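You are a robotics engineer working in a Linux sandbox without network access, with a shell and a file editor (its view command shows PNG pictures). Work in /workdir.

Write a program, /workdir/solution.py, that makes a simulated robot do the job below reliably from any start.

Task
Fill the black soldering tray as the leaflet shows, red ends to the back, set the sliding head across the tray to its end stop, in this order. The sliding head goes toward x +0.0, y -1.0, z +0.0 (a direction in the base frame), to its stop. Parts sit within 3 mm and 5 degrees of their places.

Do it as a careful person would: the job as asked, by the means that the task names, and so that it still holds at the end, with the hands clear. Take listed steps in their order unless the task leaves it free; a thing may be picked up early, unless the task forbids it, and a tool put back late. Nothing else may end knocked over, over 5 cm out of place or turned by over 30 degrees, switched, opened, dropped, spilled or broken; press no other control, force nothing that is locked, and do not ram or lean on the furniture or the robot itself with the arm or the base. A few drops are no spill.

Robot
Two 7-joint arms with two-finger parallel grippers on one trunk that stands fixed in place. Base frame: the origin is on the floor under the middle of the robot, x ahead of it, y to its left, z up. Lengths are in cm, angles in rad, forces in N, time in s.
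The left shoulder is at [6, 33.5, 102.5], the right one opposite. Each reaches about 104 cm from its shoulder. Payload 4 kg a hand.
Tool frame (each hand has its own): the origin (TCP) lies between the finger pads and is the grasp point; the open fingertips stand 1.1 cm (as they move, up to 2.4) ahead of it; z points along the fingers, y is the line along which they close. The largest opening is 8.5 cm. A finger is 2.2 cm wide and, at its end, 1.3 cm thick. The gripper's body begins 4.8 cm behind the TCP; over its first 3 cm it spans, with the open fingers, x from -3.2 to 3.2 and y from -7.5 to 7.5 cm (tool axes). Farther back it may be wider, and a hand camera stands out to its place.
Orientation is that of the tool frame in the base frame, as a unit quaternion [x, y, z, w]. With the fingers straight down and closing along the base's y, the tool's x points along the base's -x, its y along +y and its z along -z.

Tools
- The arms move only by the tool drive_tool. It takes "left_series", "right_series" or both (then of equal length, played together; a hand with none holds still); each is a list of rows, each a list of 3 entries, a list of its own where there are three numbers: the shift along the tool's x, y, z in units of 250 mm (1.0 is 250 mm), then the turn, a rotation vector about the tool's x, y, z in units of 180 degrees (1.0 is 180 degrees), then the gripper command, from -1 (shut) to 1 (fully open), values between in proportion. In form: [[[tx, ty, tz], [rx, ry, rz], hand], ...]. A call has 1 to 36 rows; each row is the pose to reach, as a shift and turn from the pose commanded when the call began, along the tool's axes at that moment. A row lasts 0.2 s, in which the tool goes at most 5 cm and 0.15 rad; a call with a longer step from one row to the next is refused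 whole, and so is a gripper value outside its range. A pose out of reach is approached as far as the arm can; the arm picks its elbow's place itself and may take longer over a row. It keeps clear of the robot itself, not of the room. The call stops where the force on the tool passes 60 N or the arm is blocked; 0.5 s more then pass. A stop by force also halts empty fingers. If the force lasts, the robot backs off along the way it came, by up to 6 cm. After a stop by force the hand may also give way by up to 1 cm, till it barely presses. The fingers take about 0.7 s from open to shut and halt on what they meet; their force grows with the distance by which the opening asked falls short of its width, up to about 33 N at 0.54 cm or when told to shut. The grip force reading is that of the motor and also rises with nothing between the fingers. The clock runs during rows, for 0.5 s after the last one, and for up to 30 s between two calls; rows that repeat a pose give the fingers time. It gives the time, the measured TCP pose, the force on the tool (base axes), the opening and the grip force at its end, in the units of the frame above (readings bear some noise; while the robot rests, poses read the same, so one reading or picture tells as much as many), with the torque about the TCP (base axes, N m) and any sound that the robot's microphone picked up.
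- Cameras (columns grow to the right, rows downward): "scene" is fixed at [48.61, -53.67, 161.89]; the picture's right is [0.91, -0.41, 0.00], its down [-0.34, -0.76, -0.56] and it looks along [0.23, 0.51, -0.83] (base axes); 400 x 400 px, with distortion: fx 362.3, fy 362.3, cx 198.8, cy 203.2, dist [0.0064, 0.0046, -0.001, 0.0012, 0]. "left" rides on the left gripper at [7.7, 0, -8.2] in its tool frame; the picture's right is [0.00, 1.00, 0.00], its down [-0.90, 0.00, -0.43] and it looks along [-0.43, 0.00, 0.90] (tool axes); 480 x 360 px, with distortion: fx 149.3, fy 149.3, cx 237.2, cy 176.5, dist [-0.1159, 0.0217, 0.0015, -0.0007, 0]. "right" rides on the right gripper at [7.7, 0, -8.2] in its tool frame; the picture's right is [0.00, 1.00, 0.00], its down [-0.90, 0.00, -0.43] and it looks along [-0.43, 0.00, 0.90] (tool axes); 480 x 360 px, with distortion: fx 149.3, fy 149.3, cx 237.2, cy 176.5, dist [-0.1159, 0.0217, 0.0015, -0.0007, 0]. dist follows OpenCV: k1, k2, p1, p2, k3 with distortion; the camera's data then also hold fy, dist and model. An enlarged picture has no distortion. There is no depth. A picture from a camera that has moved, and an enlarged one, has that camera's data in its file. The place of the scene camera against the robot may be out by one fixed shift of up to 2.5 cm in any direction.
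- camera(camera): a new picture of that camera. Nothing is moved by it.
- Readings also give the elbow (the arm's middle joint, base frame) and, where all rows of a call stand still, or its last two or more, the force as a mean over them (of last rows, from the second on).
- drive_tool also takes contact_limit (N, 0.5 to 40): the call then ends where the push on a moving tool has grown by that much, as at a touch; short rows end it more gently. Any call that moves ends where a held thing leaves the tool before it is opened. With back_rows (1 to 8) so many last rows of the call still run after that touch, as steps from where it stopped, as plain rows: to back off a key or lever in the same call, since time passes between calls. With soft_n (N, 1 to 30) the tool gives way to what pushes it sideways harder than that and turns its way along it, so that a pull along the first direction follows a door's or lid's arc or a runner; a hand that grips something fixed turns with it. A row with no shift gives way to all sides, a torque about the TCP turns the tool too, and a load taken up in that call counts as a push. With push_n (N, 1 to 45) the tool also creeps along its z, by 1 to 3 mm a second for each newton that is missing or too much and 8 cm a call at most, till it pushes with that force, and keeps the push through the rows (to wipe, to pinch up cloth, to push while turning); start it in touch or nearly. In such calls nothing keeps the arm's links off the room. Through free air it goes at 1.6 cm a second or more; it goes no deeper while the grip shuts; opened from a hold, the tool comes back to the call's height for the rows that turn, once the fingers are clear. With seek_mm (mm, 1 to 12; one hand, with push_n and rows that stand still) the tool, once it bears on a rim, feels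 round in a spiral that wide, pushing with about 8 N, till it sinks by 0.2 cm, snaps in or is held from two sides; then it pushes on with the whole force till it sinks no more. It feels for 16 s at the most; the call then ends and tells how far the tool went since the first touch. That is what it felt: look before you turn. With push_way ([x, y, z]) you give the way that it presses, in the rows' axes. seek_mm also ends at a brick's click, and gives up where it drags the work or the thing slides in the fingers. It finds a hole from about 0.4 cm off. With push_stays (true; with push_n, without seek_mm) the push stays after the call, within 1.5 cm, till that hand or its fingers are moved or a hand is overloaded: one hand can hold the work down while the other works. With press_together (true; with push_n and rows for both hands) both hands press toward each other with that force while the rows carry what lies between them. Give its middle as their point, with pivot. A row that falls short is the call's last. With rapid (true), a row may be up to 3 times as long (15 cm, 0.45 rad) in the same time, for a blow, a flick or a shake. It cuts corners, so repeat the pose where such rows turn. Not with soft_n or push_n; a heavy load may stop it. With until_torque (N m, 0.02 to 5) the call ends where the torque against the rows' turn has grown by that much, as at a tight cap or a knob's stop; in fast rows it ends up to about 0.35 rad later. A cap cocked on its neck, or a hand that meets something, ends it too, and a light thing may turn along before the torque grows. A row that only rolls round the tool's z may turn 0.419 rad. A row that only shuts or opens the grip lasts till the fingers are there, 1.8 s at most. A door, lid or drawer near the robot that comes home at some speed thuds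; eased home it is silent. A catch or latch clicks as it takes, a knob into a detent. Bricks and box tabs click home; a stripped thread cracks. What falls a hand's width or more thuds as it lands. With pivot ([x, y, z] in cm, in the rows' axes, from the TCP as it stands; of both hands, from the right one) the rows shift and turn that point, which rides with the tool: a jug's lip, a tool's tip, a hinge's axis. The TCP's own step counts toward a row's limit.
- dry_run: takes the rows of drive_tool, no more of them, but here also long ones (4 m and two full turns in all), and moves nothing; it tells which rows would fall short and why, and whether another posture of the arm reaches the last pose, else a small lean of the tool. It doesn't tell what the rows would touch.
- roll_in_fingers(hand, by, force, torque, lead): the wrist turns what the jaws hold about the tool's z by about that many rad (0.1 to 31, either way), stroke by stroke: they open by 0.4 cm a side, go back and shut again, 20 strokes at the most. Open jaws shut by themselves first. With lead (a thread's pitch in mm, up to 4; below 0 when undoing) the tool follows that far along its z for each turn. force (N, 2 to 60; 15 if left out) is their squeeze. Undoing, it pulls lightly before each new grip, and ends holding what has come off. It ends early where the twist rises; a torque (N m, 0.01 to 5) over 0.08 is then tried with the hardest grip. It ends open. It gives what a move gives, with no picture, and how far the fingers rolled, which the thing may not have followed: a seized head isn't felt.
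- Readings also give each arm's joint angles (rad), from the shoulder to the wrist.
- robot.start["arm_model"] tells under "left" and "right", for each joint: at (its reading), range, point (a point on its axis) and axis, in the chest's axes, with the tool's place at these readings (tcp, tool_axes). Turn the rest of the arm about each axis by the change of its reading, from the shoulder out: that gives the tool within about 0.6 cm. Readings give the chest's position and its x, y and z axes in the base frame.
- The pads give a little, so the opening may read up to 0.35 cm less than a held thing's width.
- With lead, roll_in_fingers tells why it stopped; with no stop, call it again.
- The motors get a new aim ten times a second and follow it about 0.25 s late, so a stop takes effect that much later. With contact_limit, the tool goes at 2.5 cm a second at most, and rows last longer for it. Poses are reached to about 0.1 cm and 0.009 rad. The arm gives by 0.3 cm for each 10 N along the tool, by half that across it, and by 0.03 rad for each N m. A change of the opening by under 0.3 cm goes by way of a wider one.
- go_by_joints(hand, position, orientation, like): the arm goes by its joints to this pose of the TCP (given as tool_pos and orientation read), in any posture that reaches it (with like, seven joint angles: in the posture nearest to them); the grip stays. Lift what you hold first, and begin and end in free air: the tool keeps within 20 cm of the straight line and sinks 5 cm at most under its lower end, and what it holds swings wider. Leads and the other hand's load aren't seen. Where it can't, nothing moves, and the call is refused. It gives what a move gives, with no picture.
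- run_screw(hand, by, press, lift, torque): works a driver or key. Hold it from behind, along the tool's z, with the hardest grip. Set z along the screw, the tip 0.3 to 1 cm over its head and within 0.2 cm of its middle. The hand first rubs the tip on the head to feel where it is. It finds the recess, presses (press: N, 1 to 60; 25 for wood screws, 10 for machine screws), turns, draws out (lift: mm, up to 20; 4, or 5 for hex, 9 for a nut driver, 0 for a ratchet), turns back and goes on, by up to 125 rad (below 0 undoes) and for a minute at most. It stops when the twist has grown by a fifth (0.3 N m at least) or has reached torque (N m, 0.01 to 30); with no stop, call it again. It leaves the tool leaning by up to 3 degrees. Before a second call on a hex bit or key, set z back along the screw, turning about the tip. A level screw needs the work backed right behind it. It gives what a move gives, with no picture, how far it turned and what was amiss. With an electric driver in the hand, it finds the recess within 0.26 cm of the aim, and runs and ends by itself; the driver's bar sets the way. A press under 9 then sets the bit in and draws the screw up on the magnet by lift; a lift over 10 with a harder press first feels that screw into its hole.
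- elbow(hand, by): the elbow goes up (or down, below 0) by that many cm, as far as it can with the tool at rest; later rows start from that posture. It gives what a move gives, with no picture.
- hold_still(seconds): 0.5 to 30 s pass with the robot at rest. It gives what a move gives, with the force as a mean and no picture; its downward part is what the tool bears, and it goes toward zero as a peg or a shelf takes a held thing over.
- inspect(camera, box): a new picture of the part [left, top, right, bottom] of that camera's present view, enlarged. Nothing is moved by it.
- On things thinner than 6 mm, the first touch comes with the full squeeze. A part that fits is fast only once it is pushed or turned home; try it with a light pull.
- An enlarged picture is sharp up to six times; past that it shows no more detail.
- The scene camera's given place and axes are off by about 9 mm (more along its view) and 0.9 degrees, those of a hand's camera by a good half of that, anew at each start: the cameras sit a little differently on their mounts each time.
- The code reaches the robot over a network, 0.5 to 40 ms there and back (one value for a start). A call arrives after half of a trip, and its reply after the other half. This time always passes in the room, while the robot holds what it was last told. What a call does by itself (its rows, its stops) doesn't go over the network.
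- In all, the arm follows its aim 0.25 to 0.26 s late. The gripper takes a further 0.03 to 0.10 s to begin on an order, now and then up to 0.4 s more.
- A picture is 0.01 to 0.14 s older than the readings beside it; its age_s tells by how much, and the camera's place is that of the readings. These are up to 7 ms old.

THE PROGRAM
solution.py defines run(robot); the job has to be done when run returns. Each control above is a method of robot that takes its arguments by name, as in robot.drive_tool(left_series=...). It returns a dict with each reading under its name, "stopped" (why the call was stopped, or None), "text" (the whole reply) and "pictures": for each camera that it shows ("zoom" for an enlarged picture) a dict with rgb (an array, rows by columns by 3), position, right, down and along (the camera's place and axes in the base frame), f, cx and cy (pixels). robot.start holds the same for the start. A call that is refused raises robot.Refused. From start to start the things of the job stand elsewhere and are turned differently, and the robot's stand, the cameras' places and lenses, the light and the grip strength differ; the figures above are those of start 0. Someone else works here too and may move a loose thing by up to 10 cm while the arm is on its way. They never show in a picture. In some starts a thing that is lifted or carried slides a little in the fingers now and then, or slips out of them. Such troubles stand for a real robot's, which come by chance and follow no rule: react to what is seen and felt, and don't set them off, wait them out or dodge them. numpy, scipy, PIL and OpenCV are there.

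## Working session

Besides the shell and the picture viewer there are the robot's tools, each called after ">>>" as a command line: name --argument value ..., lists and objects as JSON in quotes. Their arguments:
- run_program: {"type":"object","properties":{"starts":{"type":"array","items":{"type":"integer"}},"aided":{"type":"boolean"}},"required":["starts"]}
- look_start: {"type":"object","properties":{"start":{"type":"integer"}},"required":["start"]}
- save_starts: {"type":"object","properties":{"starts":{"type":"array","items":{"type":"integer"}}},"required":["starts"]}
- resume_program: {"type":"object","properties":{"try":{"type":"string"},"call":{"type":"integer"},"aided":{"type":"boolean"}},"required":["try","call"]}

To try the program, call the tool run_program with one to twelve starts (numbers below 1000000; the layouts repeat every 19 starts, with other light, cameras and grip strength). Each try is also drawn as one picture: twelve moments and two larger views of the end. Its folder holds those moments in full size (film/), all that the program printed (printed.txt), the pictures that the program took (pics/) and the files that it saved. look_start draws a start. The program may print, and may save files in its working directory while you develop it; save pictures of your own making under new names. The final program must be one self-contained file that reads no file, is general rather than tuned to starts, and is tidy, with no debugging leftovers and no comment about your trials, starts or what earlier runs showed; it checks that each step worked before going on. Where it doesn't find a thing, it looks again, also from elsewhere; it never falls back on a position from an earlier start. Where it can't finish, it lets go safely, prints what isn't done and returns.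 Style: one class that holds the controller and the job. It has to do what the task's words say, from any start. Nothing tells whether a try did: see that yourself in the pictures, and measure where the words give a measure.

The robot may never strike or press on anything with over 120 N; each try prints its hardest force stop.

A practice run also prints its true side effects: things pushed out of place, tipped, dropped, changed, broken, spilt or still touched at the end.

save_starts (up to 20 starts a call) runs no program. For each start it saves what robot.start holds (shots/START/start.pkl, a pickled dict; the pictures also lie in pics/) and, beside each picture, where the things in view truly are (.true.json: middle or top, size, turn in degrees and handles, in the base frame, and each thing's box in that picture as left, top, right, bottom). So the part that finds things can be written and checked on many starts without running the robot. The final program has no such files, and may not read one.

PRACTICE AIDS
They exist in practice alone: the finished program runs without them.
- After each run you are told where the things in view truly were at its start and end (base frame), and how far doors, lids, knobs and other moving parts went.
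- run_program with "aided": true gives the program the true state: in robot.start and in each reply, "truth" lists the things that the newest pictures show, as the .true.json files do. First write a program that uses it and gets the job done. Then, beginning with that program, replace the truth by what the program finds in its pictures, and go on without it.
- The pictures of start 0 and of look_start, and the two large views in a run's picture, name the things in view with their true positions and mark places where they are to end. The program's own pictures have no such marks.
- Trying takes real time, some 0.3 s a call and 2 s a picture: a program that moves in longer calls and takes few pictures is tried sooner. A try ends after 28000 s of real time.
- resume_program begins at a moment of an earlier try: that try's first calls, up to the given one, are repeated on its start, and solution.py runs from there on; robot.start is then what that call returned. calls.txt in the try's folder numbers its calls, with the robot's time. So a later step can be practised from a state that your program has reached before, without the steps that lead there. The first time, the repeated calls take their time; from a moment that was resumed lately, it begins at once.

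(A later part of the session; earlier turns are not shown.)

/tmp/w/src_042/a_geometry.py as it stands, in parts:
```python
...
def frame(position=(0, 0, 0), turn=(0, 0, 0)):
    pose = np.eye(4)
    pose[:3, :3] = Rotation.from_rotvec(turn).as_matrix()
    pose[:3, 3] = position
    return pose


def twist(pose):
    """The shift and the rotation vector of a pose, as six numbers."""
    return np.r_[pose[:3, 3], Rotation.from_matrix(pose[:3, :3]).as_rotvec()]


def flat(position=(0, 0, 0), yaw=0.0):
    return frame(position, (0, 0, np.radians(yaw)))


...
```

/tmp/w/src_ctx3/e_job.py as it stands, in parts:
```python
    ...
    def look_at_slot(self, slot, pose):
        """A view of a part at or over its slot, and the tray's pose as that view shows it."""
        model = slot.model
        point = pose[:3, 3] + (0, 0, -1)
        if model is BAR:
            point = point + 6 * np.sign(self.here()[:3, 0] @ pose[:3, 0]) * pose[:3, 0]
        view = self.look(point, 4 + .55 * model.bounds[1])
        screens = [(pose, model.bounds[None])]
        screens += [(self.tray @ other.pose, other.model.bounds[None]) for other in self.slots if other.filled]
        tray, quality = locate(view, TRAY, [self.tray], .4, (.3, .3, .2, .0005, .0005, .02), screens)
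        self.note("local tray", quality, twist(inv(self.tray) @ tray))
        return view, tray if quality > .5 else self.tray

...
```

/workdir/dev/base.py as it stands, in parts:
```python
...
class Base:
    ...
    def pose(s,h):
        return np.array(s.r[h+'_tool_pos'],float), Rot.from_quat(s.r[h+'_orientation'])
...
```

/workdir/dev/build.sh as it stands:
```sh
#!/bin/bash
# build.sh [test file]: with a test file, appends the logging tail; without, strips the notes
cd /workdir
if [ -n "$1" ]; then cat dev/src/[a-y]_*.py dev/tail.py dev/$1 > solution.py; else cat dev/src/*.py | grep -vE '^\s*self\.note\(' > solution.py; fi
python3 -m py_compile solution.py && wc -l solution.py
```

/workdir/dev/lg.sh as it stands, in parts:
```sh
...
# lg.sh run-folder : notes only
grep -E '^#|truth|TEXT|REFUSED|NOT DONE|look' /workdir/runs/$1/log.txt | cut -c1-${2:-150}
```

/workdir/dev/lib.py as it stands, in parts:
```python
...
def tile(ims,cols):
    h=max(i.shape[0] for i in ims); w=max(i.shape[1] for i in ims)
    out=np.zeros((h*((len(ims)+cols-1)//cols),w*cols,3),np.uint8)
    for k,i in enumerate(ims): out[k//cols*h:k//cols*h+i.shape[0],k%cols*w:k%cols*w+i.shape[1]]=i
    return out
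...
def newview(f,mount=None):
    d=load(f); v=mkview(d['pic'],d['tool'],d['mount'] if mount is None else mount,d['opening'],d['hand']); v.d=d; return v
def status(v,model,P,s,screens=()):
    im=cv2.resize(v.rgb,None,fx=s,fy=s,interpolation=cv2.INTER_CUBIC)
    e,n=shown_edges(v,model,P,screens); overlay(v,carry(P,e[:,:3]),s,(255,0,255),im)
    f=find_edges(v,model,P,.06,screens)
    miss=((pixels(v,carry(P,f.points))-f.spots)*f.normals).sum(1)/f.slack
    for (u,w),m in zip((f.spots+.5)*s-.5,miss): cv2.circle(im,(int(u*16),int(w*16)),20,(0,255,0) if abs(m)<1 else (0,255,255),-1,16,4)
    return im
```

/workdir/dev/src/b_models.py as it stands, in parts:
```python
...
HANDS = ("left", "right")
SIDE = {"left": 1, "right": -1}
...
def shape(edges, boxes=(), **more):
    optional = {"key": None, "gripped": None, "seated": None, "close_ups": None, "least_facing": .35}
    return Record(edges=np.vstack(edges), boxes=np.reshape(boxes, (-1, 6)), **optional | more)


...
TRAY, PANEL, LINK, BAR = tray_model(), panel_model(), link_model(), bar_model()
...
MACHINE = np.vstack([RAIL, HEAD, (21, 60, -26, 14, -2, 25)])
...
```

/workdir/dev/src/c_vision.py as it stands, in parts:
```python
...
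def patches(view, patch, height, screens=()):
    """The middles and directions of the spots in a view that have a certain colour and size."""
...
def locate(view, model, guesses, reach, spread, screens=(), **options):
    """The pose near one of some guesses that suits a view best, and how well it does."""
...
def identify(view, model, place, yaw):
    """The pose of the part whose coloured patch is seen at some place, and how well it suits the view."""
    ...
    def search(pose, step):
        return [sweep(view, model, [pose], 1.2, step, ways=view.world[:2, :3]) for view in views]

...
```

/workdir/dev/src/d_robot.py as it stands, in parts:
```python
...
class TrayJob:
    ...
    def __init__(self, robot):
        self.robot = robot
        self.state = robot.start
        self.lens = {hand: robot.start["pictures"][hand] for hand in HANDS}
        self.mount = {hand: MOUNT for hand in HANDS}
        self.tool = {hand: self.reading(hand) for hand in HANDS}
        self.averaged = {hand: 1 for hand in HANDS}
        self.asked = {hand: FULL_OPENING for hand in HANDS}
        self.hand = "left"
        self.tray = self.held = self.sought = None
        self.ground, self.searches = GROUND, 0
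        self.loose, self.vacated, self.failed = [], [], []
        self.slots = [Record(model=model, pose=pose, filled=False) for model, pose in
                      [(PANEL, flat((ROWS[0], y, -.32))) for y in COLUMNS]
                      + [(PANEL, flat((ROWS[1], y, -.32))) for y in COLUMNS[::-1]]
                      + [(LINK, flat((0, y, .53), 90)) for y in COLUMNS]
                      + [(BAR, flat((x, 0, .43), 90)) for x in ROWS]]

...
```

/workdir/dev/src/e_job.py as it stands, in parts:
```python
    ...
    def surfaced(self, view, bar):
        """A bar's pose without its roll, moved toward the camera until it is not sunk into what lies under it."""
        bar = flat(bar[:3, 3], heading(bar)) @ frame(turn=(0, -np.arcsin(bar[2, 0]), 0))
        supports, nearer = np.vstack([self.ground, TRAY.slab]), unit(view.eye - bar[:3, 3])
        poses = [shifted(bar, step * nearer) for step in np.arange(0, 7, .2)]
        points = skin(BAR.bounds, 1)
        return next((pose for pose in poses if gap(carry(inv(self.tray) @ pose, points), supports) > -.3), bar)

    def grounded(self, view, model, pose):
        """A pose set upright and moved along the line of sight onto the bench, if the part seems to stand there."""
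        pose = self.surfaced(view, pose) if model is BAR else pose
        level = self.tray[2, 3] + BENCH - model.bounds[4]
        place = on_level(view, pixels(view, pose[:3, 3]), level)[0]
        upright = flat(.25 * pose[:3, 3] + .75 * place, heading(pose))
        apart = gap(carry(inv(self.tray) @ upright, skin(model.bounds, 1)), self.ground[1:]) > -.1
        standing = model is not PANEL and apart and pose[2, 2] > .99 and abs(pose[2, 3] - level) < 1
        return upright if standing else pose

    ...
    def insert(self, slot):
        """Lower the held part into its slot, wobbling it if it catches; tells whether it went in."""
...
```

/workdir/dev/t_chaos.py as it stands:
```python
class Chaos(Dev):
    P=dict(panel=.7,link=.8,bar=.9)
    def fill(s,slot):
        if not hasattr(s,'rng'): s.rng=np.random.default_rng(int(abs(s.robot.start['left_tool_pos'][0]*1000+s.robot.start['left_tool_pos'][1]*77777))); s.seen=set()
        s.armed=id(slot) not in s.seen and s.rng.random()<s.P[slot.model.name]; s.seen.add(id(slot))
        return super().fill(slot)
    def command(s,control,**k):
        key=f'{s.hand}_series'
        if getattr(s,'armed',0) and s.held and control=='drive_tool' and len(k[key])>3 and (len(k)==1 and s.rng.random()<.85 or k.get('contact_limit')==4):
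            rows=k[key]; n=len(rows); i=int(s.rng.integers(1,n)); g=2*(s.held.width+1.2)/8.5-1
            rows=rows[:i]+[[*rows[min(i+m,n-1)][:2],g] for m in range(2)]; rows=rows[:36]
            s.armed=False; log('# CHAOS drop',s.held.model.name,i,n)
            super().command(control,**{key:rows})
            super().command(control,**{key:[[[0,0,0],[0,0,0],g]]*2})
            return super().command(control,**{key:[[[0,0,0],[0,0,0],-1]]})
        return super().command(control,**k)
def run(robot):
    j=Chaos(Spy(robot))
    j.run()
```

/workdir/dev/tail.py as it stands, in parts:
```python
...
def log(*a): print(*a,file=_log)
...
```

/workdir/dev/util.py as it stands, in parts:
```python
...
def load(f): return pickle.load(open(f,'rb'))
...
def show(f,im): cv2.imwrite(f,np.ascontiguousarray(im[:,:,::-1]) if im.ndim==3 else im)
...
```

```bash
cd /workdir/dev; cat > /tmp/w/t2.py <<'E'
exec(open('/workdir/dev/lib.py').read())
import re
from multiprocessing import Pool
R0=BAR.rests; R1=[[frame()]]+R0
def job():
    st={f'{h}_tool_pos':[46,35*SIDE[h],105] for h in HANDS}|{f'{h}_orientation':[1,0,0,0] for h in HANDS}|{f'{h}_gripper_width':1.4 for h in HANDS}|{'pictures':{h:None for h in HANDS}}
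    j=TrayJob(Record(start=st)); j.note=lambda *a:None
    return j
cases=[]
for r in sorted(glob.glob('/workdir/runs/04[0-3]_*')):
    L=open(r+'/log.txt').read().split('\n')
    for a,b in zip(L,L[1:]):
        m=re.search(r'look (\d+) notice',a)
        if m and b.startswith('# identify bar') and float(b.split()[3])>.65: cases.append((r,int(m.group(1))))
def A(c):
    r,k=c; v=newview(f'{r}/v{k:03d}.pkl'); j=job(); j.tray=v.d['tray']; v.screens.append((j.tray,MACHINE))
    P=list(patches(v,BAR.patch,v.d['point'][2]))
    if not P: return None
    place,yw=min(P,key=lambda p:norm(p[0]-v.d['point'])); out=[]
    for R in (R0,R1):
        BAR.rests=R; p,q=identify(v,BAR,place,yw); p=j.grounded(v,BAR,p); out.append(f'q {q:.2f} {p[:3,3].round(1)} pitch {np.degrees(np.arcsin(p[2,0])):.0f}')
    t=[t for t in v.d['truth'] or [] if 'bar' in t['name']]
    t=min(t,key=lambda t:norm(np.array(t['centre'])-place)) if t else None
    return f'{r[14:]} {k} | '+' | '.join(out)+(f" | true {t['centre']} {t['tilt']}" if t else '') if out[0][6:]!=out[1][6:] else None
with Pool(2) as p: res=p.map(A,cases)
print(len(cases)); print('\n'.join(x for x in res if x))
E
time python3 /tmp/w/t2.py
```

```text
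85
040_start6 39 | q 0.94 [68.7 -2.7 77.2] pitch 4 | q 0.94 [68.6 -2.3 76.9] pitch 1 | true [68.5, -2.5, 76.8] 12
041_start1 22 | q 0.98 [64.1 32.  76.1] pitch -4 | q 0.98 [64.3 32.  75.8] pitch -2 | true [64.5, 32.0, 76.0] 180
041_start3 29 | q 0.95 [ 68.3 -13.8  76.7] pitch -1 | q 0.96 [ 68.4 -14.2  76.8] pitch 3 | true [68.5, -14.0, 76.8] 2
041_start8 21 | q 0.99 [64.4 32.1 76. ] pitch 0 | q 1.00 [64.6 32.1 75.8] pitch 2 | true [64.8, 32.0, 76.0] 174
042_start3 14 | q 1.00 [ 74.4 -31.6  74.7] pitch 0 | q 1.00 [ 74.2 -31.6  74.8] pitch 0 | true [74.5, -31.5, 74.6] 0
043_start100 84 | q 0.98 [ 73.1 -35.2  74.5] pitch 0 | q 1.00 [ 72.9 -35.2  74.7] pitch 0
043_start119 82 | q 1.00 [ 73.2 -35.3  74.7] pitch 0 | q 1.00 [ 72.9 -35.2  74.7] pitch 0
real	1m57.995s
user	3m41.736s
sys	0m1.519s
```

```bash
cd /workdir/dev; python3 - <<'E'
s=open('/tmp/w/t2.py').read()
s=s.replace("    P=list(patches(v,BAR.patch,v.d['point'][2]))\n","""    n=k
    while load(f'{r}/v{n:03d}.pkl')['who']!='survey': n-=1
    sv=newview(f'{r}/v{n:03d}.pkl'); sv.screens.append((j.tray,MACHINE))
    P=list(patches(sv,BAR.patch,v.d['point'][2]))
""").replace("j.grounded(v,BAR,p)","j.grounded(sv,BAR,p)")
open('/tmp/w/t2.py','w').write(s)
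E
time python3 /tmp/w/t2.py
```

```text
85
040_start6 39 | q 0.95 [68.6 -2.4 76.8] pitch 2 | q 0.94 [68.6 -2.3 76.9] pitch 1 | true [68.5, -2.5, 76.8] 12
041_start1 22 | q 0.98 [64.2 32.  76. ] pitch -3 | q 0.98 [64.3 32.  75.8] pitch -1 | true [64.5, 32.0, 76.0] 180
041_start3 29 | q 0.95 [ 68.3 -13.8  76.7] pitch -1 | q 0.96 [ 68.4 -14.2  76.8] pitch 3 | true [68.5, -14.0, 76.8] 2
041_start8 21 | q 0.98 [64.4 32.1 76. ] pitch 0 | q 0.87 [64.4 32.2 76.6] pitch 3 | true [64.8, 32.0, 76.0] 174
043_start100 84 | q 0.98 [ 73.1 -35.2  74.5] pitch 0 | q 0.99 [ 72.9 -35.2  74.7] pitch 0
043_start119 82 | q 1.00 [ 73.2 -35.3  74.7] pitch 0 | q 1.00 [ 72.9 -35.2  74.7] pitch 0
real	1m59.443s
user	3m39.464s
sys	0m1.525s
```

```bash
cd /workdir/dev; cat > /tmp/w/t3.py <<'E'
exec(open('/tmp/w/t2.py').read().split('def A(c)')[0])
ims=[]
for r,k,n,true in (('043_start100',85,83,flat((71.3,-29.2,74.6),5)),('043_start122',82,81,flat((74.2,-39.7,74.6),3))):
    r='/workdir/runs/'+r; v=newview(f'{r}/v{k:03d}.pkl'); j=job(); j.tray=v.d['tray']; v.screens.append((j.tray,MACHINE))
    sv=newview(f'{r}/v{n:03d}.pkl'); sv.screens.append((j.tray,MACHINE))
    place,yw=min(patches(sv,BAR.patch,v.d['point'][2]),key=lambda p:norm(p[0]-v.d['point'])); print(place,yw,v.eye)
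    for R in (R0,R1):
        BAR.rests=R; p,q=identify(v,BAR,place,yw); print(q,twist(p),j.grounded(sv,BAR,p)[:3,3]); ims.append(status(v,BAR,p,1))
    p,q=locate(v,BAR,[true],.4,(.8,.8,.8,.1,.1,.2)); print('true',q,twist(p)); ims.append(status(v,BAR,p,1))
show('/tmp/w/a.png',tile([cv2.resize(i,None,fx=640/i.shape[1],fy=640/i.shape[1]) for i in ims],3))
E
python3 /tmp/w/t3.py
```

```text
[ 71.449 -29.301  75.281] 4.529070854187012 [ 69.288 -34.416 107.427]
0.9528795811518325 [ 71.39  -29.124  74.291   0.116  -0.023   0.078] [ 71.37  -29.175  74.607]
0.9528795811518325 [ 71.39  -29.124  74.291   0.116  -0.023   0.078] [ 71.37  -29.175  74.607]
true 0.8963730569948186 [ 71.366 -29.232  74.296  -0.076  -0.035   0.074]
[ 73.957 -39.396  75.267] 3.084665536880493 [ 69.721 -33.135 107.855]
0.875 [ 73.228 -39.678  74.113  -0.067  -0.158   0.083] [ 72.984 -39.223  76.457]
0.875 [ 73.228 -39.678  74.113  -0.067  -0.158   0.083] [ 72.984 -39.223  76.457]
true 0.9381443298969072 [ 74.039 -39.51   74.344   0.074   0.004   0.053]
```

View /tmp/w/a.png

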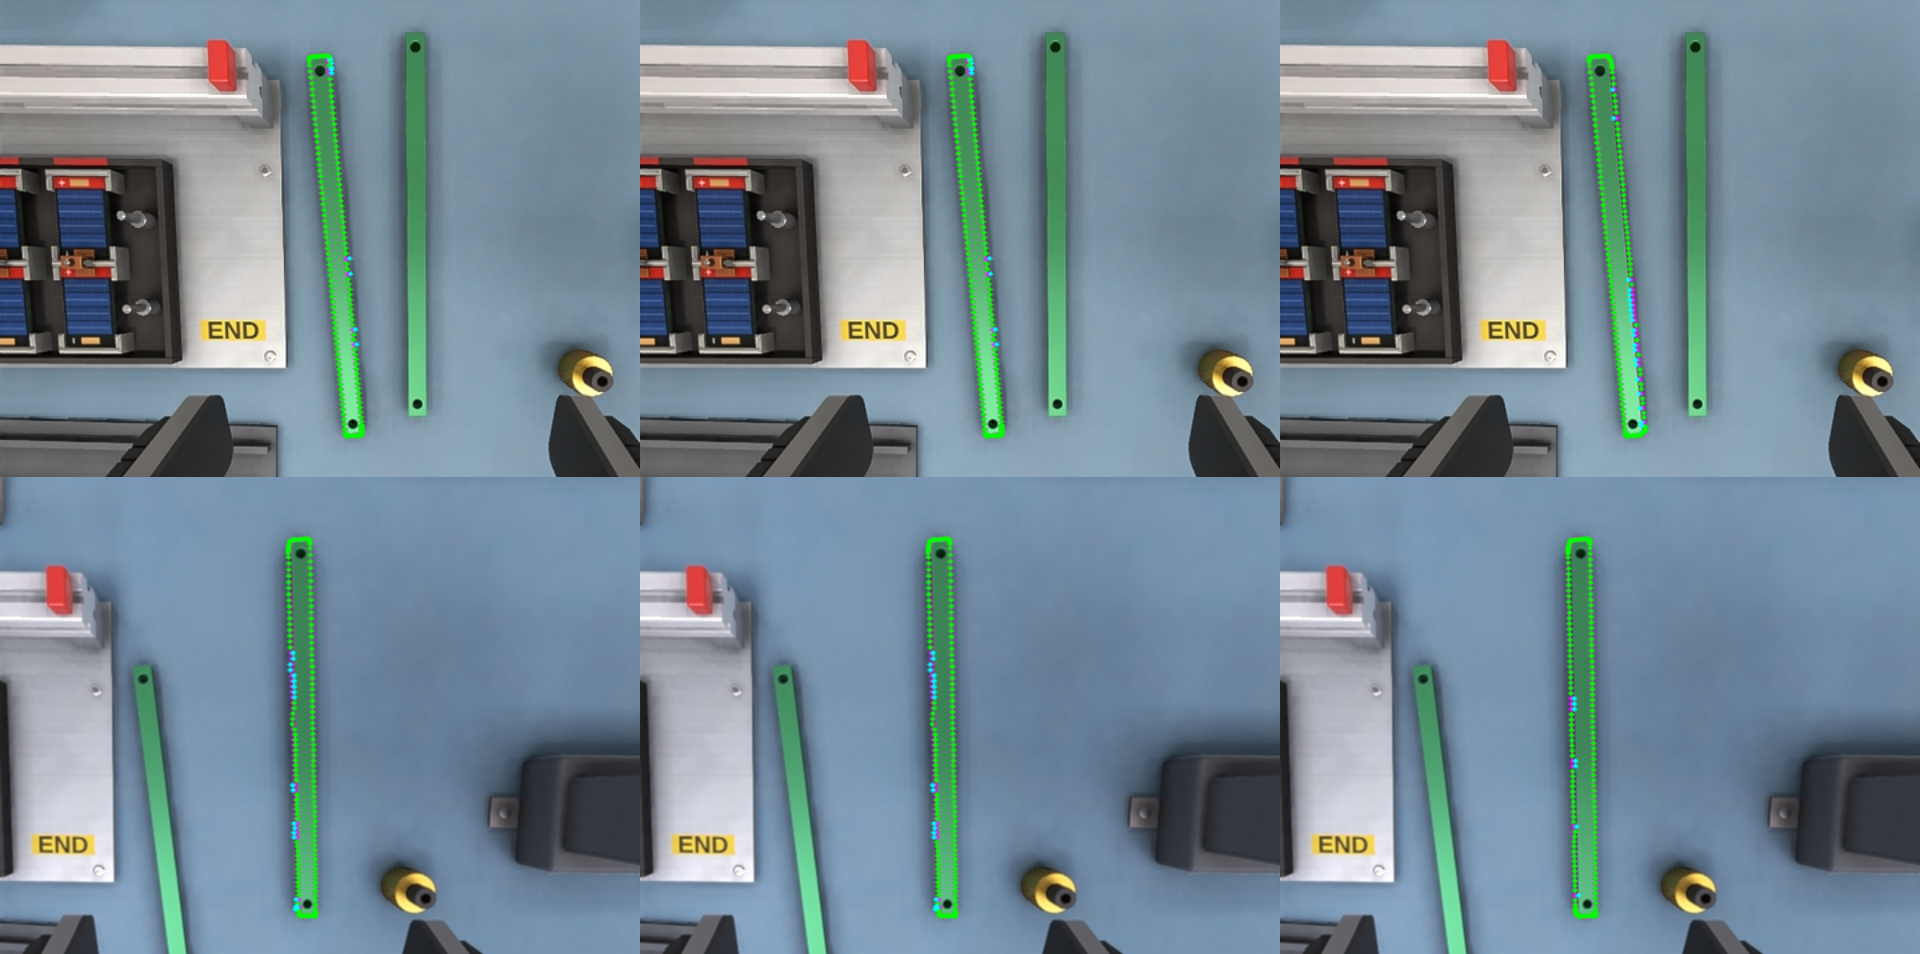

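```bash
cd /workdir/dev; cat > /tmp/w/e3.py <<'E'
import sys
sys.path.insert(0,'/tmp/w'); from ed import *
f='e_job.py'
sub(f,'''        pose = self.surfaced(view, pose) if model is BAR else pose
''','')
sub(f,'''        standing = model is not PANEL and apart and pose[2, 2] > .99 and abs(pose[2, 3] - level) < 1
''','''        if model is BAR:
            return upright if apart and pose[2, 3] < level + 1 else self.surfaced(view, pose)
        standing = model is LINK and apart and pose[2, 2] > .99 and abs(pose[2, 3] - level) < 1
''')
E
python3 /tmp/w/e3.py; sed -n '/def surfaced/,/def examine(/p' src/e_job.py; sed -i "s/for R in (R0,R1):/for R in (R0,):/; s/ if out\[0\]\[6:\]!=out\[1\]\[6:\] else None/ if (t and abs(t['centre'][2]-p[2,3])>.35) or (not t and abs(p[2,3]-74.6)>.25) else None/" /tmp/w/t2.py; python3 /tmp/w/t2.py
```

```text
    def surfaced(self, view, bar):
        """A bar's pose without its roll, moved toward the camera until it is not sunk into what lies under it."""
        bar = flat(bar[:3, 3], heading(bar)) @ frame(turn=(0, -np.arcsin(bar[2, 0]), 0))
        supports, nearer = np.vstack([self.ground, TRAY.slab]), unit(view.eye - bar[:3, 3])
        poses = [shifted(bar, step * nearer) for step in np.arange(0, 7, .2)]
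        points = skin(BAR.bounds, 1)
        return next((pose for pose in poses if gap(carry(inv(self.tray) @ pose, points), supports) > -.3), bar)

    def grounded(self, view, model, pose):
        """A pose set upright and moved along the line of sight onto the bench, if the part seems to stand there."""
        level = self.tray[2, 3] + BENCH - model.bounds[4]
        place = on_level(view, pixels(view, pose[:3, 3]), level)[0]
        upright = flat(.25 * pose[:3, 3] + .75 * place, heading(pose))
        apart = gap(carry(inv(self.tray) @ upright, skin(model.bounds, 1)), self.ground[1:]) > -.1
        if model is BAR:
            return upright if apart and pose[2, 3] < level + 1 else self.surfaced(view, pose)
        standing = model is LINK and apart and pose[2, 2] > .99 and abs(pose[2, 3] - level) < 1
        return upright if standing else pose

    def examine(self, part):
85
040_start1 26 | q 0.84 [ 68.5 -22.7  75. ] pitch 2 | true [68.8, -22.9, 75.4] 4
040_start1 28 | q 0.83 [ 68.4 -22.9  74.8] pitch 1 | true [68.8, -22.9, 75.4] 4
040_start1 30 | q 0.79 [ 68.4 -22.8  74.8] pitch 1 | true [68.8, -22.9, 75.4] 4
040_start1 32 | q 0.84 [ 68.4 -22.8  74.9] pitch 2 | true [68.8, -22.9, 75.4] 4
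040_start1 34 | q 0.86 [ 68.4 -22.9  74.8] pitch 0 | true [68.8, -22.9, 75.4] 4
040_start1 36 | q 0.79 [ 68.3 -22.8  74.9] pitch -0 | true [68.8, -22.9, 75.4] 4
040_start1 38 | q 0.86 [ 68.5 -22.8  74.8] pitch 2 | true [68.8, -22.9, 75.4] 4
040_start1 40 | q 0.86 [ 68.5 -22.9  74.8] pitch 1 | true [68.8, -22.9, 75.4] 4
040_start1 42 | q 0.83 [ 68.4 -22.9  74.8] pitch 1 | true [68.8, -22.9, 75.4] 4
040_start1 44 | q 0.87 [ 68.4 -22.7  75. ] pitch 2 | true [68.8, -22.9, 75.4] 4
040_start1 46 | q 0.85 [ 68.4 -22.8  74.8] pitch 1 | true [68.8, -22.9, 75.4] 4
040_start6 17 | q 0.88 [60.3 -5.1 74.3] pitch 0 | true [60.1, -5.6, 74.7] 90
041_start6 23 | q 0.88 [67.2 -2.6 77.1] pitch -0 | true [67.3, -1.6, 78.7] 0
042_start1 17 | q 0.91 [73.2 -9.5 77.4] pitch -4 | true [73.1, -9.4, 76.8] 81
042_start6 60 | q 0.98 [59.8 -4.5 77.1] pitch -1 | true [60.0, -5.2, 74.9] 56
043_start112 80 | q 0.88 [ 69.1 -28.7  74.3] pitch 0
043_start116 84 | q 0.82 [ 64.7 -37.8  74.3] pitch 0
```

```bash
cd /workdir/dev; sed -i 's/P=dict(panel=.7,link=.8,bar=.9)/P=dict(panel=.25,link=.9,bar=.3)/' t_chaos.py; ./build.sh t_chaos.py; cat > /workdir/dev/tally.py <<'E'
import sys,glob
for r in sorted(glob.glob(f'/workdir/runs/{sys.argv[1]}_*')):
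    print(r.split('/')[-1], open(r+'/printed.txt').read().strip()[-200:])
E
rm -f /workdir/runs/0[0-2]*/v*.pkl
```

```text
1599 solution.py
```

>>> run_program --starts '[21,22,24,26,28,30,32,35]' --aided true

```text
start 21: the program ran to its end; ended at 1541 s after 503 calls; force stops 0; side effects: st bar1 is still touched; picture: runs/044_start21/film.png
truly, at the start (base frame, cm): red-ended solar panel middle [57.7, 30.0, 75.5], turned 177.0 degrees; red-ended solar panel middle [57.3, 23.3, 75.5], turned 179.0 degrees; red-ended solar panel middle [56.9, 16.6, 75.5], turned -2.0 degrees; red-ended solar panel middle [56.6, 9.9, 75.5], turned 176.0 degrees; red-ended solar panel middle [56.2, 3.2, 75.5], turned -4.0 degrees; red-ended solar panel middle [55.8, -3.5, 75.5], turned 177.0 degrees; red-ended solar panel middle [55.4, -10.2, 75.5], turned 175.0 degrees; red-ended solar panel middle [55.0, -16.8, 75.5], turned -3.0 degrees; copper link middle [66.0, 29.7, 74.7], turned 7.0 degrees; copper link middle [89.3, 23.2, 74.7], turned -11.0 degrees; copper link middle [93.0, 19.5, 74.7], turned -8.0 degrees; hold-down bar middle [71.8, -29.1, 74.6], turned 5.0 degrees; hold-down bar middle [64.3, -37.8, 74.6], turned -4.0 degrees; sliding head middle [76.1, 21.0, 85.6], slid to 0.0 (shut 0.0, open 41.0); long panel board middle [56.4, 6.6, 74.7], turned -93.0 degrees; red test lead middle [59.5, 47.8, 74.3]
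truly, at the end (base frame, cm): red-ended solar panel middle [67.4, 1.1, 76.1], turned 180.0 degrees; red-ended solar panel middle [67.3, -5.1, 76.1], turned 180.0 degrees; red-ended solar panel middle [67.3, 7.2, 76.1], turned 180.0 degrees; red-ended solar panel middle [73.6, 7.3, 76.1], turned -180.0 degrees; red-ended solar panel middle [67.3, -11.3, 76.1], turned -180.0 degrees; red-ended solar panel middle [73.7, 1.1, 76.1], turned -180.0 degrees; red-ended solar panel middle [73.7, -5.1, 76.1], turned -180.0 degrees; red-ended solar panel middle [73.7, -11.3, 76.1], turned -180.0 degrees; copper link middle [70.5, -11.3, 77.0], turned 88.0 degrees; copper link middle [70.5, -5.1, 77.0], turned -90.0 degrees; copper link middle [70.5, 1.1, 77.0], turned -90.0 degrees; copper link middle [70.4, 7.3, 77.0], turned -90.0 degrees; hold-down bar middle [71.8, -29.1, 74.6], turned 5.0 degrees; hold-down bar middle [51.7, 35.2, 102.8], turned -180.0 degrees; sliding head middle [76.1, 20.8, 85.6], slid to 0.19 (shut 0.0, open 41.0); red test lead middle [59.5, 47.8, 74.3]
truly, parts that move: sliding head slides from 0 (shut) to 410 (open) mm: 0 at the start, 0 to 1.9 on the way, 1.9 at the end
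Not done: a bar would not go into its place. Parts not in place: bar, bar. The head is not at its stop.
While clearing up, there is no clear way for the hand.

start 22: the program ran to its end; ended at 1046 s after 416 calls; force stops 0; side effects: none; picture: runs/044_start22/film.png
truly, at the start (base frame, cm): red-ended solar panel middle [54.2, 28.4, 75.5], turned -178.0 degrees; red-ended solar panel middle [54.4, 21.7, 75.5], turned -176.0 degrees; red-ended solar panel middle [54.7, 15.0, 75.5], turned 3.0 degrees; red-ended solar panel middle [54.9, 8.3, 75.5], turned -179.0 degrees; red-ended solar panel middle [55.2, 1.6, 75.5], turned 1.0 degrees; red-ended solar panel middle [55.4, -5.1, 75.5], turned -178.0 degrees; red-ended solar panel middle [55.6, -11.8, 75.5], turned -180.0 degrees; red-ended solar panel middle [55.9, -18.5, 75.5], turned 2.0 degrees; copper link middle [72.2, 36.9, 74.7], turned -15.0 degrees; copper link middle [63.2, 32.2, 74.7], turned -3.0 degrees; copper link middle [76.0, 31.1, 74.7], turned -32.0 degrees; copper link middle [81.2, 34.5, 74.7], turned -29.0 degrees; hold-down bar middle [74.5, -31.5, 74.6], turned -1.0 degrees; hold-down bar middle [70.3, -38.1, 74.6], turned -13.0 degrees; sliding head middle [76.1, 21.0, 85.6], slid to 0.0 (shut 0.0, open 41.0); red test lead middle [59.5, 47.8, 74.3]
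truly, at the end (base frame, cm): red-ended solar panel middle [67.3, 1.1, 76.1], turned 180.0 degrees; red-ended solar panel middle [67.3, -5.2, 76.1], turned -180.0 degrees; red-ended solar panel middle [67.3, 7.3, 76.1], turned 180.0 degrees; red-ended solar panel middle [73.7, 7.3, 76.1], turned 179.0 degrees; red-ended solar panel middle [67.4, -11.3, 76.1], turned -180.0 degrees; red-ended solar panel middle [73.7, 1.1, 76.1], turned -180.0 degrees; red-ended solar panel middle [73.7, -5.1, 76.1], turned -180.0 degrees; red-ended solar panel middle [73.6, -11.3, 76.1], turned -180.0 degrees; copper link middle [70.5, 7.2, 77.0], turned -90.0 degrees; copper link middle [70.5, -11.3, 77.0], turned -91.0 degrees; copper link middle [70.5, -5.2, 77.0], turned -89.0 degrees; copper link middle [70.5, 1.0, 77.0], turned 90.0 degrees; hold-down bar middle [73.7, -2.1, 76.9], turned 90.0 degrees; hold-down bar middle [67.4, -2.1, 76.9], turned -90.0 degrees; sliding head middle [76.1, -20.0, 85.6], slid to 41.0 (shut 0.0, open 41.0); red test lead middle [59.5, 47.8, 74.3]
truly, parts that move: sliding head slides from 0 (shut) to 410 (open) mm: 0 at the start, 0 to 410 on the way, 410 at the end
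Done: the tray is filled and the head stands at its stop.

start 24: the program ran to its end; ended at 1639 s after 597 calls; force stops 0; side effects: none; picture: runs/044_start24/film.png
truly, at the start (base frame, cm): red-ended solar panel middle [55.7, 26.0, 75.5], turned 178.0 degrees; red-ended solar panel middle [55.5, 19.3, 75.5], turned -180.0 degrees; red-ended solar panel middle [55.4, 12.6, 75.5], turned -1.0 degrees; red-ended solar panel middle [55.2, 5.9, 75.5], turned 177.0 degrees; red-ended solar panel middle [55.0, -0.8, 75.5], turned -3.0 degrees; red-ended solar panel middle [54.8, -7.5, 75.5], turned 178.0 degrees; red-ended solar panel middle [54.6, -14.2, 75.5], turned 176.0 degrees; red-ended solar panel middle [54.5, -20.9, 75.5], turned -2.0 degrees; copper link middle [60.2, 34.5, 74.7], turned -30.0 degrees; copper link middle [68.8, 35.4, 74.7], turned 24.0 degrees; copper link middle [75.8, 32.4, 74.7], turned 21.0 degrees; copper link middle [85.2, 34.6, 74.7], turned -12.0 degrees; hold-down bar middle [71.3, -29.2, 74.6], turned 5.0 degrees; hold-down bar middle [73.0, -35.1, 74.6], turned 1.0 degrees; sliding head middle [76.1, 21.0, 85.6], slid to 0.0 (shut 0.0, open 41.0); long panel board middle [55.1, 2.5, 74.7], turned -92.0 degrees
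truly, at the end (base frame, cm): red-ended solar panel middle [67.4, 1.1, 76.1], turned -180.0 degrees; red-ended solar panel middle [73.7, 1.1, 76.2], turned 179.0 degrees; red-ended solar panel middle [67.4, 7.3, 76.1], turned -180.0 degrees; red-ended solar panel middle [73.7, 7.2, 76.1], turned -180.0 degrees; red-ended solar panel middle [67.3, -5.1, 76.1], turned 180.0 degrees; red-ended solar panel middle [73.7, -5.1, 76.1], turned -180.0 degrees; red-ended solar panel middle [73.7, -11.2, 76.1], turned 180.0 degrees; red-ended solar panel middle [67.4, -11.2, 76.1], turned -180.0 degrees; copper link middle [70.6, 7.3, 77.0], turned -90.0 degrees; copper link middle [70.5, -11.4, 77.0], turned -92.0 degrees; copper link middle [70.5, 1.2, 77.0], turned -90.0 degrees; copper link middle [70.4, -5.0, 77.0], turned -90.0 degrees; hold-down bar middle [70.5, -8.6, 78.1], turned 69.0 degrees; hold-down bar middle [73.0, -35.1, 74.6], turned 1.0 degrees; sliding head middle [76.1, 21.0, 85.6], slid to 0.0 (shut 0.0, open 41.0); red test lead middle [59.5, 47.8, 74.3]
truly, parts that move: sliding head slides from 0 (shut) to 410 (open) mm: 0 at the start, 0 to 0 on the way, 0 at the end
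Not done: a bar would not go into its place. Parts not in place: bar, bar. The head is not at its stop.

start 26: the program ran to its end; ended at 1270 s after 466 calls; force stops 0; side effects: none; picture: runs/044_start26/film.png
truly, at the start (base frame, cm): red-ended solar panel middle [57.4, 29.0, 75.5], turned 180.0 degrees; red-ended solar panel middle [57.4, 22.3, 75.5], turned -178.0 degrees; red-ended solar panel middle [57.3, 15.6, 75.5], turned 1.0 degrees; red-ended solar panel middle [57.2, 8.9, 75.5], turned 179.0 degrees; red-ended solar panel middle [57.2, 2.2, 75.5], turned -1.0 degrees; red-ended solar panel middle [57.1, -4.5, 75.5], turned 180.0 degrees; red-ended solar panel middle [57.1, -11.2, 75.5], turned 178.0 degrees; red-ended solar panel middle [57.0, -17.9, 75.5], turned 0.0 degrees; copper link middle [71.9, 35.7, 74.7], turned -13.0 degrees; copper link middle [64.5, 28.8, 74.7], turned 2.0 degrees; copper link middle [87.3, 24.5, 74.7], turned -13.0 degrees; copper link middle [77.1, 34.0, 74.7], turned -5.0 degrees; hold-down bar middle [67.4, -30.8, 74.6], turned 0.0 degrees; hold-down bar middle [74.8, -38.1, 74.6], turned -2.0 degrees; sliding head middle [76.1, 21.0, 85.6], slid to 0.0 (shut 0.0, open 41.0); red test lead middle [59.5, 47.8, 74.3]
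truly, at the end (base frame, cm): red-ended solar panel middle [67.4, 1.1, 76.1], turned -180.0 degrees; red-ended solar panel middle [67.3, -5.2, 76.1], turned -180.0 degrees; red-ended solar panel middle [67.4, 7.3, 76.1], turned -180.0 degrees; red-ended solar panel middle [73.7, 7.2, 76.1], turned -180.0 degrees; red-ended solar panel middle [67.3, -11.3, 76.1], turned 180.0 degrees; red-ended solar panel middle [73.7, 1.0, 76.1], turned -180.0 degrees; red-ended solar panel middle [73.7, -5.1, 76.1], turned -180.0 degrees; red-ended solar panel middle [73.6, -11.3, 76.1], turned -180.0 degrees; copper link middle [70.5, 7.3, 77.0], turned -90.0 degrees; copper link middle [70.5, -11.3, 77.0], turned -90.0 degrees; copper link middle [70.5, -5.2, 77.0], turned -90.0 degrees; copper link middle [70.5, 1.0, 77.0], turned -90.0 degrees; hold-down bar middle [73.7, -2.1, 76.9], turned -90.0 degrees; hold-down bar middle [67.4, -1.9, 76.9], turned -90.0 degrees; sliding head middle [76.1, -20.0, 85.6], slid to 41.0 (shut 0.0, open 41.0); red test lead middle [59.5, 47.8, 74.3]
truly, parts that move: sliding head slides from 0 (shut) to 410 (open) mm: 0 at the start, 0 to 410 on the way, 410 at the end
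Done: the tray is filled and the head stands at its stop.

start 28: the program ran to its end; ended at 1240 s after 463 calls; force stops 0; side effects: none; picture: runs/044_start28/film.png
truly, at the start (base frame, cm): red-ended solar panel middle [56.8, 30.9, 75.5], turned 177.0 degrees; red-ended solar panel middle [56.5, 24.2, 75.5], turned 179.0 degrees; red-ended solar panel middle [56.1, 17.5, 75.5], turned -2.0 degrees; red-ended solar panel middle [55.8, 10.8, 75.5], turned 176.0 degrees; red-ended solar panel middle [55.5, 4.2, 75.5], turned -4.0 degrees; red-ended solar panel middle [55.1, -2.5, 75.5], turned 177.0 degrees; red-ended solar panel middle [54.8, -9.2, 75.5], turned 175.0 degrees; red-ended solar panel middle [54.5, -15.9, 75.5], turned -3.0 degrees; copper link middle [66.0, 34.9, 74.7], turned 8.0 degrees; copper link middle [70.6, 31.7, 74.7], turned 19.0 degrees; copper link middle [84.6, 29.6, 74.7], turned 16.0 degrees; copper link middle [76.7, 31.3, 74.7], turned -1.0 degrees; hold-down bar middle [66.5, -29.3, 74.6], turned -2.0 degrees; hold-down bar middle [75.1, -38.1, 74.6], turned 23.0 degrees; sliding head middle [76.1, 21.0, 85.6], slid to 0.0 (shut 0.0, open 41.0); long panel board middle [55.6, 7.5, 74.7], turned -93.0 degrees
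truly, at the end (base frame, cm): red-ended solar panel middle [67.4, -5.1, 76.1], turned -180.0 degrees; red-ended solar panel middle [67.3, -11.3, 76.1], turned -180.0 degrees; red-ended solar panel middle [67.4, 7.2, 76.1], turned -180.0 degrees; red-ended solar panel middle [73.7, 7.2, 76.1], turned -180.0 degrees; red-ended solar panel middle [67.3, 1.1, 76.1], turned -180.0 degrees; red-ended solar panel middle [73.7, 1.1, 76.1], turned -180.0 degrees; red-ended solar panel middle [73.6, -5.1, 76.1], turned 180.0 degrees; red-ended solar panel middle [73.7, -11.3, 76.1], turned -180.0 degrees; copper link middle [70.5, 1.1, 77.0], turned -90.0 degrees; copper link middle [70.6, 7.4, 77.0], turned 90.0 degrees; copper link middle [70.6, -5.1, 77.0], turned -90.0 degrees; copper link middle [70.5, -11.3, 77.0], turned 90.0 degrees; hold-down bar middle [73.6, -2.1, 76.9], turned 90.0 degrees; hold-down bar middle [67.4, -2.1, 76.9], turned 90.0 degrees; sliding head middle [76.1, -20.0, 85.6], slid to 41.0 (shut 0.0, open 41.0); red test lead middle [59.5, 47.8, 74.3]
truly, parts that move: sliding head slides from 0 (shut) to 410 (open) mm: 0 at the start, 0 to 410 on the way, 410 at the end
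Done: the tray is filled and the head stands at its stop.

start 30: the program ran to its end; ended at 786 s after 349 calls; force stops 0; side effects: none; picture: runs/044_start30/film.png
truly, at the start (base frame, cm): red-ended solar panel middle [56.6, 31.5, 75.5], turned -180.0 degrees; red-ended solar panel middle [56.6, 24.8, 75.5], turned -178.0 degrees; red-ended solar panel middle [56.7, 18.1, 75.5], turned 1.0 degrees; red-ended solar panel middle [56.7, 11.4, 75.5], turned 179.0 degrees; red-ended solar panel middle [56.8, 4.7, 75.5], turned -1.0 degrees; red-ended solar panel middle [56.8, -2.0, 75.5], turned -180.0 degrees; red-ended solar panel middle [56.9, -8.7, 75.5], turned 178.0 degrees; red-ended solar panel middle [57.0, -15.4, 75.5], turned 0.0 degrees; copper link middle [70.2, 36.0, 74.7], turned -21.0 degrees; copper link middle [69.9, 30.4, 74.7], turned -2.0 degrees; copper link middle [77.4, 31.8, 74.7], turned 13.0 degrees; copper link middle [93.8, 24.6, 74.7], turned 18.0 degrees; hold-down bar middle [69.8, -29.3, 74.6], turned -9.0 degrees; hold-down bar middle [68.9, -36.3, 74.6], turned -5.0 degrees; sliding head middle [76.1, 21.0, 85.6], slid to 0.0 (shut 0.0, open 41.0); red test lead middle [59.5, 47.8, 74.3]
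truly, at the end (base frame, cm): red-ended solar panel middle [67.3, 1.1, 76.1], turned -180.0 degrees; red-ended solar panel middle [67.4, -5.1, 76.1], turned 180.0 degrees; red-ended solar panel middle [67.4, 7.2, 76.1], turned 180.0 degrees; red-ended solar panel middle [73.7, 7.2, 76.1], turned -180.0 degrees; red-ended solar panel middle [67.3, -11.3, 76.1], turned 180.0 degrees; red-ended solar panel middle [73.6, 1.1, 76.1], turned -180.0 degrees; red-ended solar panel middle [73.6, -5.1, 76.1], turned -180.0 degrees; red-ended solar panel middle [73.6, -11.2, 76.1], turned -180.0 degrees; copper link middle [70.5, 1.1, 77.0], turned -90.0 degrees; copper link middle [70.6, 7.3, 77.0], turned -90.0 degrees; copper link middle [70.6, -5.1, 77.0], turned -90.0 degrees; copper link middle [70.4, -11.3, 77.0], turned -90.0 degrees; hold-down bar middle [73.6, -2.0, 76.9], turned -90.0 degrees; hold-down bar middle [67.4, -2.0, 76.9], turned -90.0 degrees; sliding head middle [76.1, -20.0, 85.6], slid to 41.0 (shut 0.0, open 41.0); red test lead middle [59.5, 47.8, 74.3]
truly, parts that move: sliding head slides from 0 (shut) to 410 (open) mm: 0 at the start, 0 to 410 on the way, 410 at the end
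Done: the tray is filled and the head stands at its stop.

start 32: the program ran to its end; ended at 773 s after 343 calls; force stops 0; side effects: none; picture: runs/044_start32/film.png
truly, at the start (base frame, cm): red-ended solar panel middle [56.2, 23.6, 75.5], turned -180.0 degrees; red-ended solar panel middle [56.2, 16.9, 75.5], turned -178.0 degrees; red-ended solar panel middle [56.2, 10.2, 75.5], turned 1.0 degrees; red-ended solar panel middle [56.2, 3.5, 75.5], turned 179.0 degrees; red-ended solar panel middle [56.2, -3.2, 75.5], turned -1.0 degrees; red-ended solar panel middle [56.3, -9.9, 75.5], turned -180.0 degrees; red-ended solar panel middle [56.3, -16.6, 75.5], turned 178.0 degrees; red-ended solar panel middle [56.3, -23.3, 75.5], turned 0.0 degrees; copper link middle [66.5, 29.8, 74.7], turned 24.0 degrees; copper link middle [64.8, 35.9, 74.7], turned 11.0 degrees; copper link middle [71.8, 29.3, 74.7], turned -15.0 degrees; copper link middle [87.7, 31.4, 74.7], turned 4.0 degrees; hold-down bar middle [70.1, -29.9, 74.6], turned 0.0 degrees; hold-down bar middle [79.1, -39.0, 74.6], turned -21.0 degrees; sliding head middle [76.1, 21.0, 85.6], slid to 0.0 (shut 0.0, open 41.0); long panel board middle [56.2, 0.2, 74.7], turned -90.0 degrees
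truly, at the end (base frame, cm): red-ended solar panel middle [67.3, -5.1, 76.1], turned -180.0 degrees; red-ended solar panel middle [73.7, 1.1, 76.1], turned -180.0 degrees; red-ended solar panel middle [67.4, 1.1, 76.1], turned -180.0 degrees; red-ended solar panel middle [73.7, 7.3, 76.1], turned -180.0 degrees; red-ended solar panel middle [67.4, -11.3, 76.1], turned -180.0 degrees; red-ended solar panel middle [73.7, -5.1, 76.1], turned 180.0 degrees; red-ended solar panel middle [73.6, -11.3, 76.1], turned 180.0 degrees; red-ended solar panel middle [67.3, 7.2, 76.1], turned 180.0 degrees; copper link middle [70.5, 7.2, 77.0], turned 90.0 degrees; copper link middle [70.6, -11.2, 77.0], turned 90.0 degrees; copper link middle [70.5, 1.1, 77.0], turned -88.0 degrees; copper link middle [70.5, -5.1, 77.0], turned -90.0 degrees; hold-down bar middle [73.6, -2.0, 76.9], turned 90.0 degrees; hold-down bar middle [67.3, -2.0, 76.9], turned -90.0 degrees; sliding head middle [76.1, -20.0, 85.6], slid to 41.0 (shut 0.0, open 41.0); red test lead middle [59.5, 47.8, 74.3]
truly, parts that move: sliding head slides from 0 (shut) to 410 (open) mm: 0 at the start, 0 to 410 on the way, 410 at the end
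Done: the tray is filled and the head stands at its stop.

start 35: the program ran to its end; ended at 1446 s after 472 calls; force stops 0; side effects: none; picture: runs/044_start35/film.png
truly, at the start (base frame, cm): red-ended solar panel middle [53.6, 23.9, 75.5], turned -180.0 degrees; red-ended solar panel middle [53.7, 17.2, 75.5], turned -178.0 degrees; red-ended solar panel middle [53.7, 10.5, 75.5], turned 1.0 degrees; red-ended solar panel middle [53.7, 3.8, 75.5], turned 179.0 degrees; red-ended solar panel middle [53.7, -2.9, 75.5], turned -1.0 degrees; red-ended solar panel middle [53.8, -9.6, 75.5], turned -180.0 degrees; red-ended solar panel middle [53.8, -16.3, 75.5], turned 178.0 degrees; red-ended solar panel middle [53.8, -23.0, 75.5], turned 0.0 degrees; copper link middle [61.3, 32.8, 74.7], turned -33.0 degrees; copper link middle [86.6, 24.9, 74.7], turned 1.0 degrees; copper link middle [90.5, 23.1, 74.7], turned -10.0 degrees; hold-down bar middle [68.4, -31.6, 74.6], turned 1.0 degrees; hold-down bar middle [69.2, -39.9, 74.6], turned -9.0 degrees; sliding head middle [76.1, 21.0, 85.6], slid to 0.0 (shut 0.0, open 41.0); long panel board middle [53.7, 0.4, 74.7], turned -90.0 degrees; red test lead middle [59.5, 47.8, 74.3]
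truly, at the end (base frame, cm): red-ended solar panel middle [67.3, -5.1, 76.1], turned 180.0 degrees; red-ended solar panel middle [73.7, 1.1, 76.1], turned 180.0 degrees; red-ended solar panel middle [67.3, 1.1, 76.1], turned -180.0 degrees; red-ended solar panel middle [73.7, 7.2, 76.1], turned 180.0 degrees; red-ended solar panel middle [67.4, -11.2, 76.1], turned 180.0 degrees; red-ended solar panel middle [73.7, -5.2, 76.1], turned -180.0 degrees; red-ended solar panel middle [73.7, -11.3, 76.1], turned -180.0 degrees; red-ended solar panel middle [67.3, 7.3, 76.1], turned 180.0 degrees; copper link middle [70.6, -5.1, 77.0], turned -90.0 degrees; copper link middle [70.6, 7.3, 77.0], turned 90.0 degrees; copper link middle [70.5, -11.4, 77.0], turned -90.0 degrees; copper link middle [70.4, 1.1, 77.0], turned -90.0 degrees; hold-down bar middle [73.6, -2.1, 76.9], turned 90.0 degrees; hold-down bar middle [67.4, -2.1, 76.9], turned -90.0 degrees; sliding head middle [76.1, -20.0, 85.6], slid to 41.0 (shut 0.0, open 41.0); red test lead middle [59.5, 47.8, 74.3]
truly, parts that move: sliding head slides from 0 (shut) to 410 (open) mm: 0 at the start, 0 to 410 on the way, 410 at the end
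Done: the tray is filled and the head stands at its stop.
```

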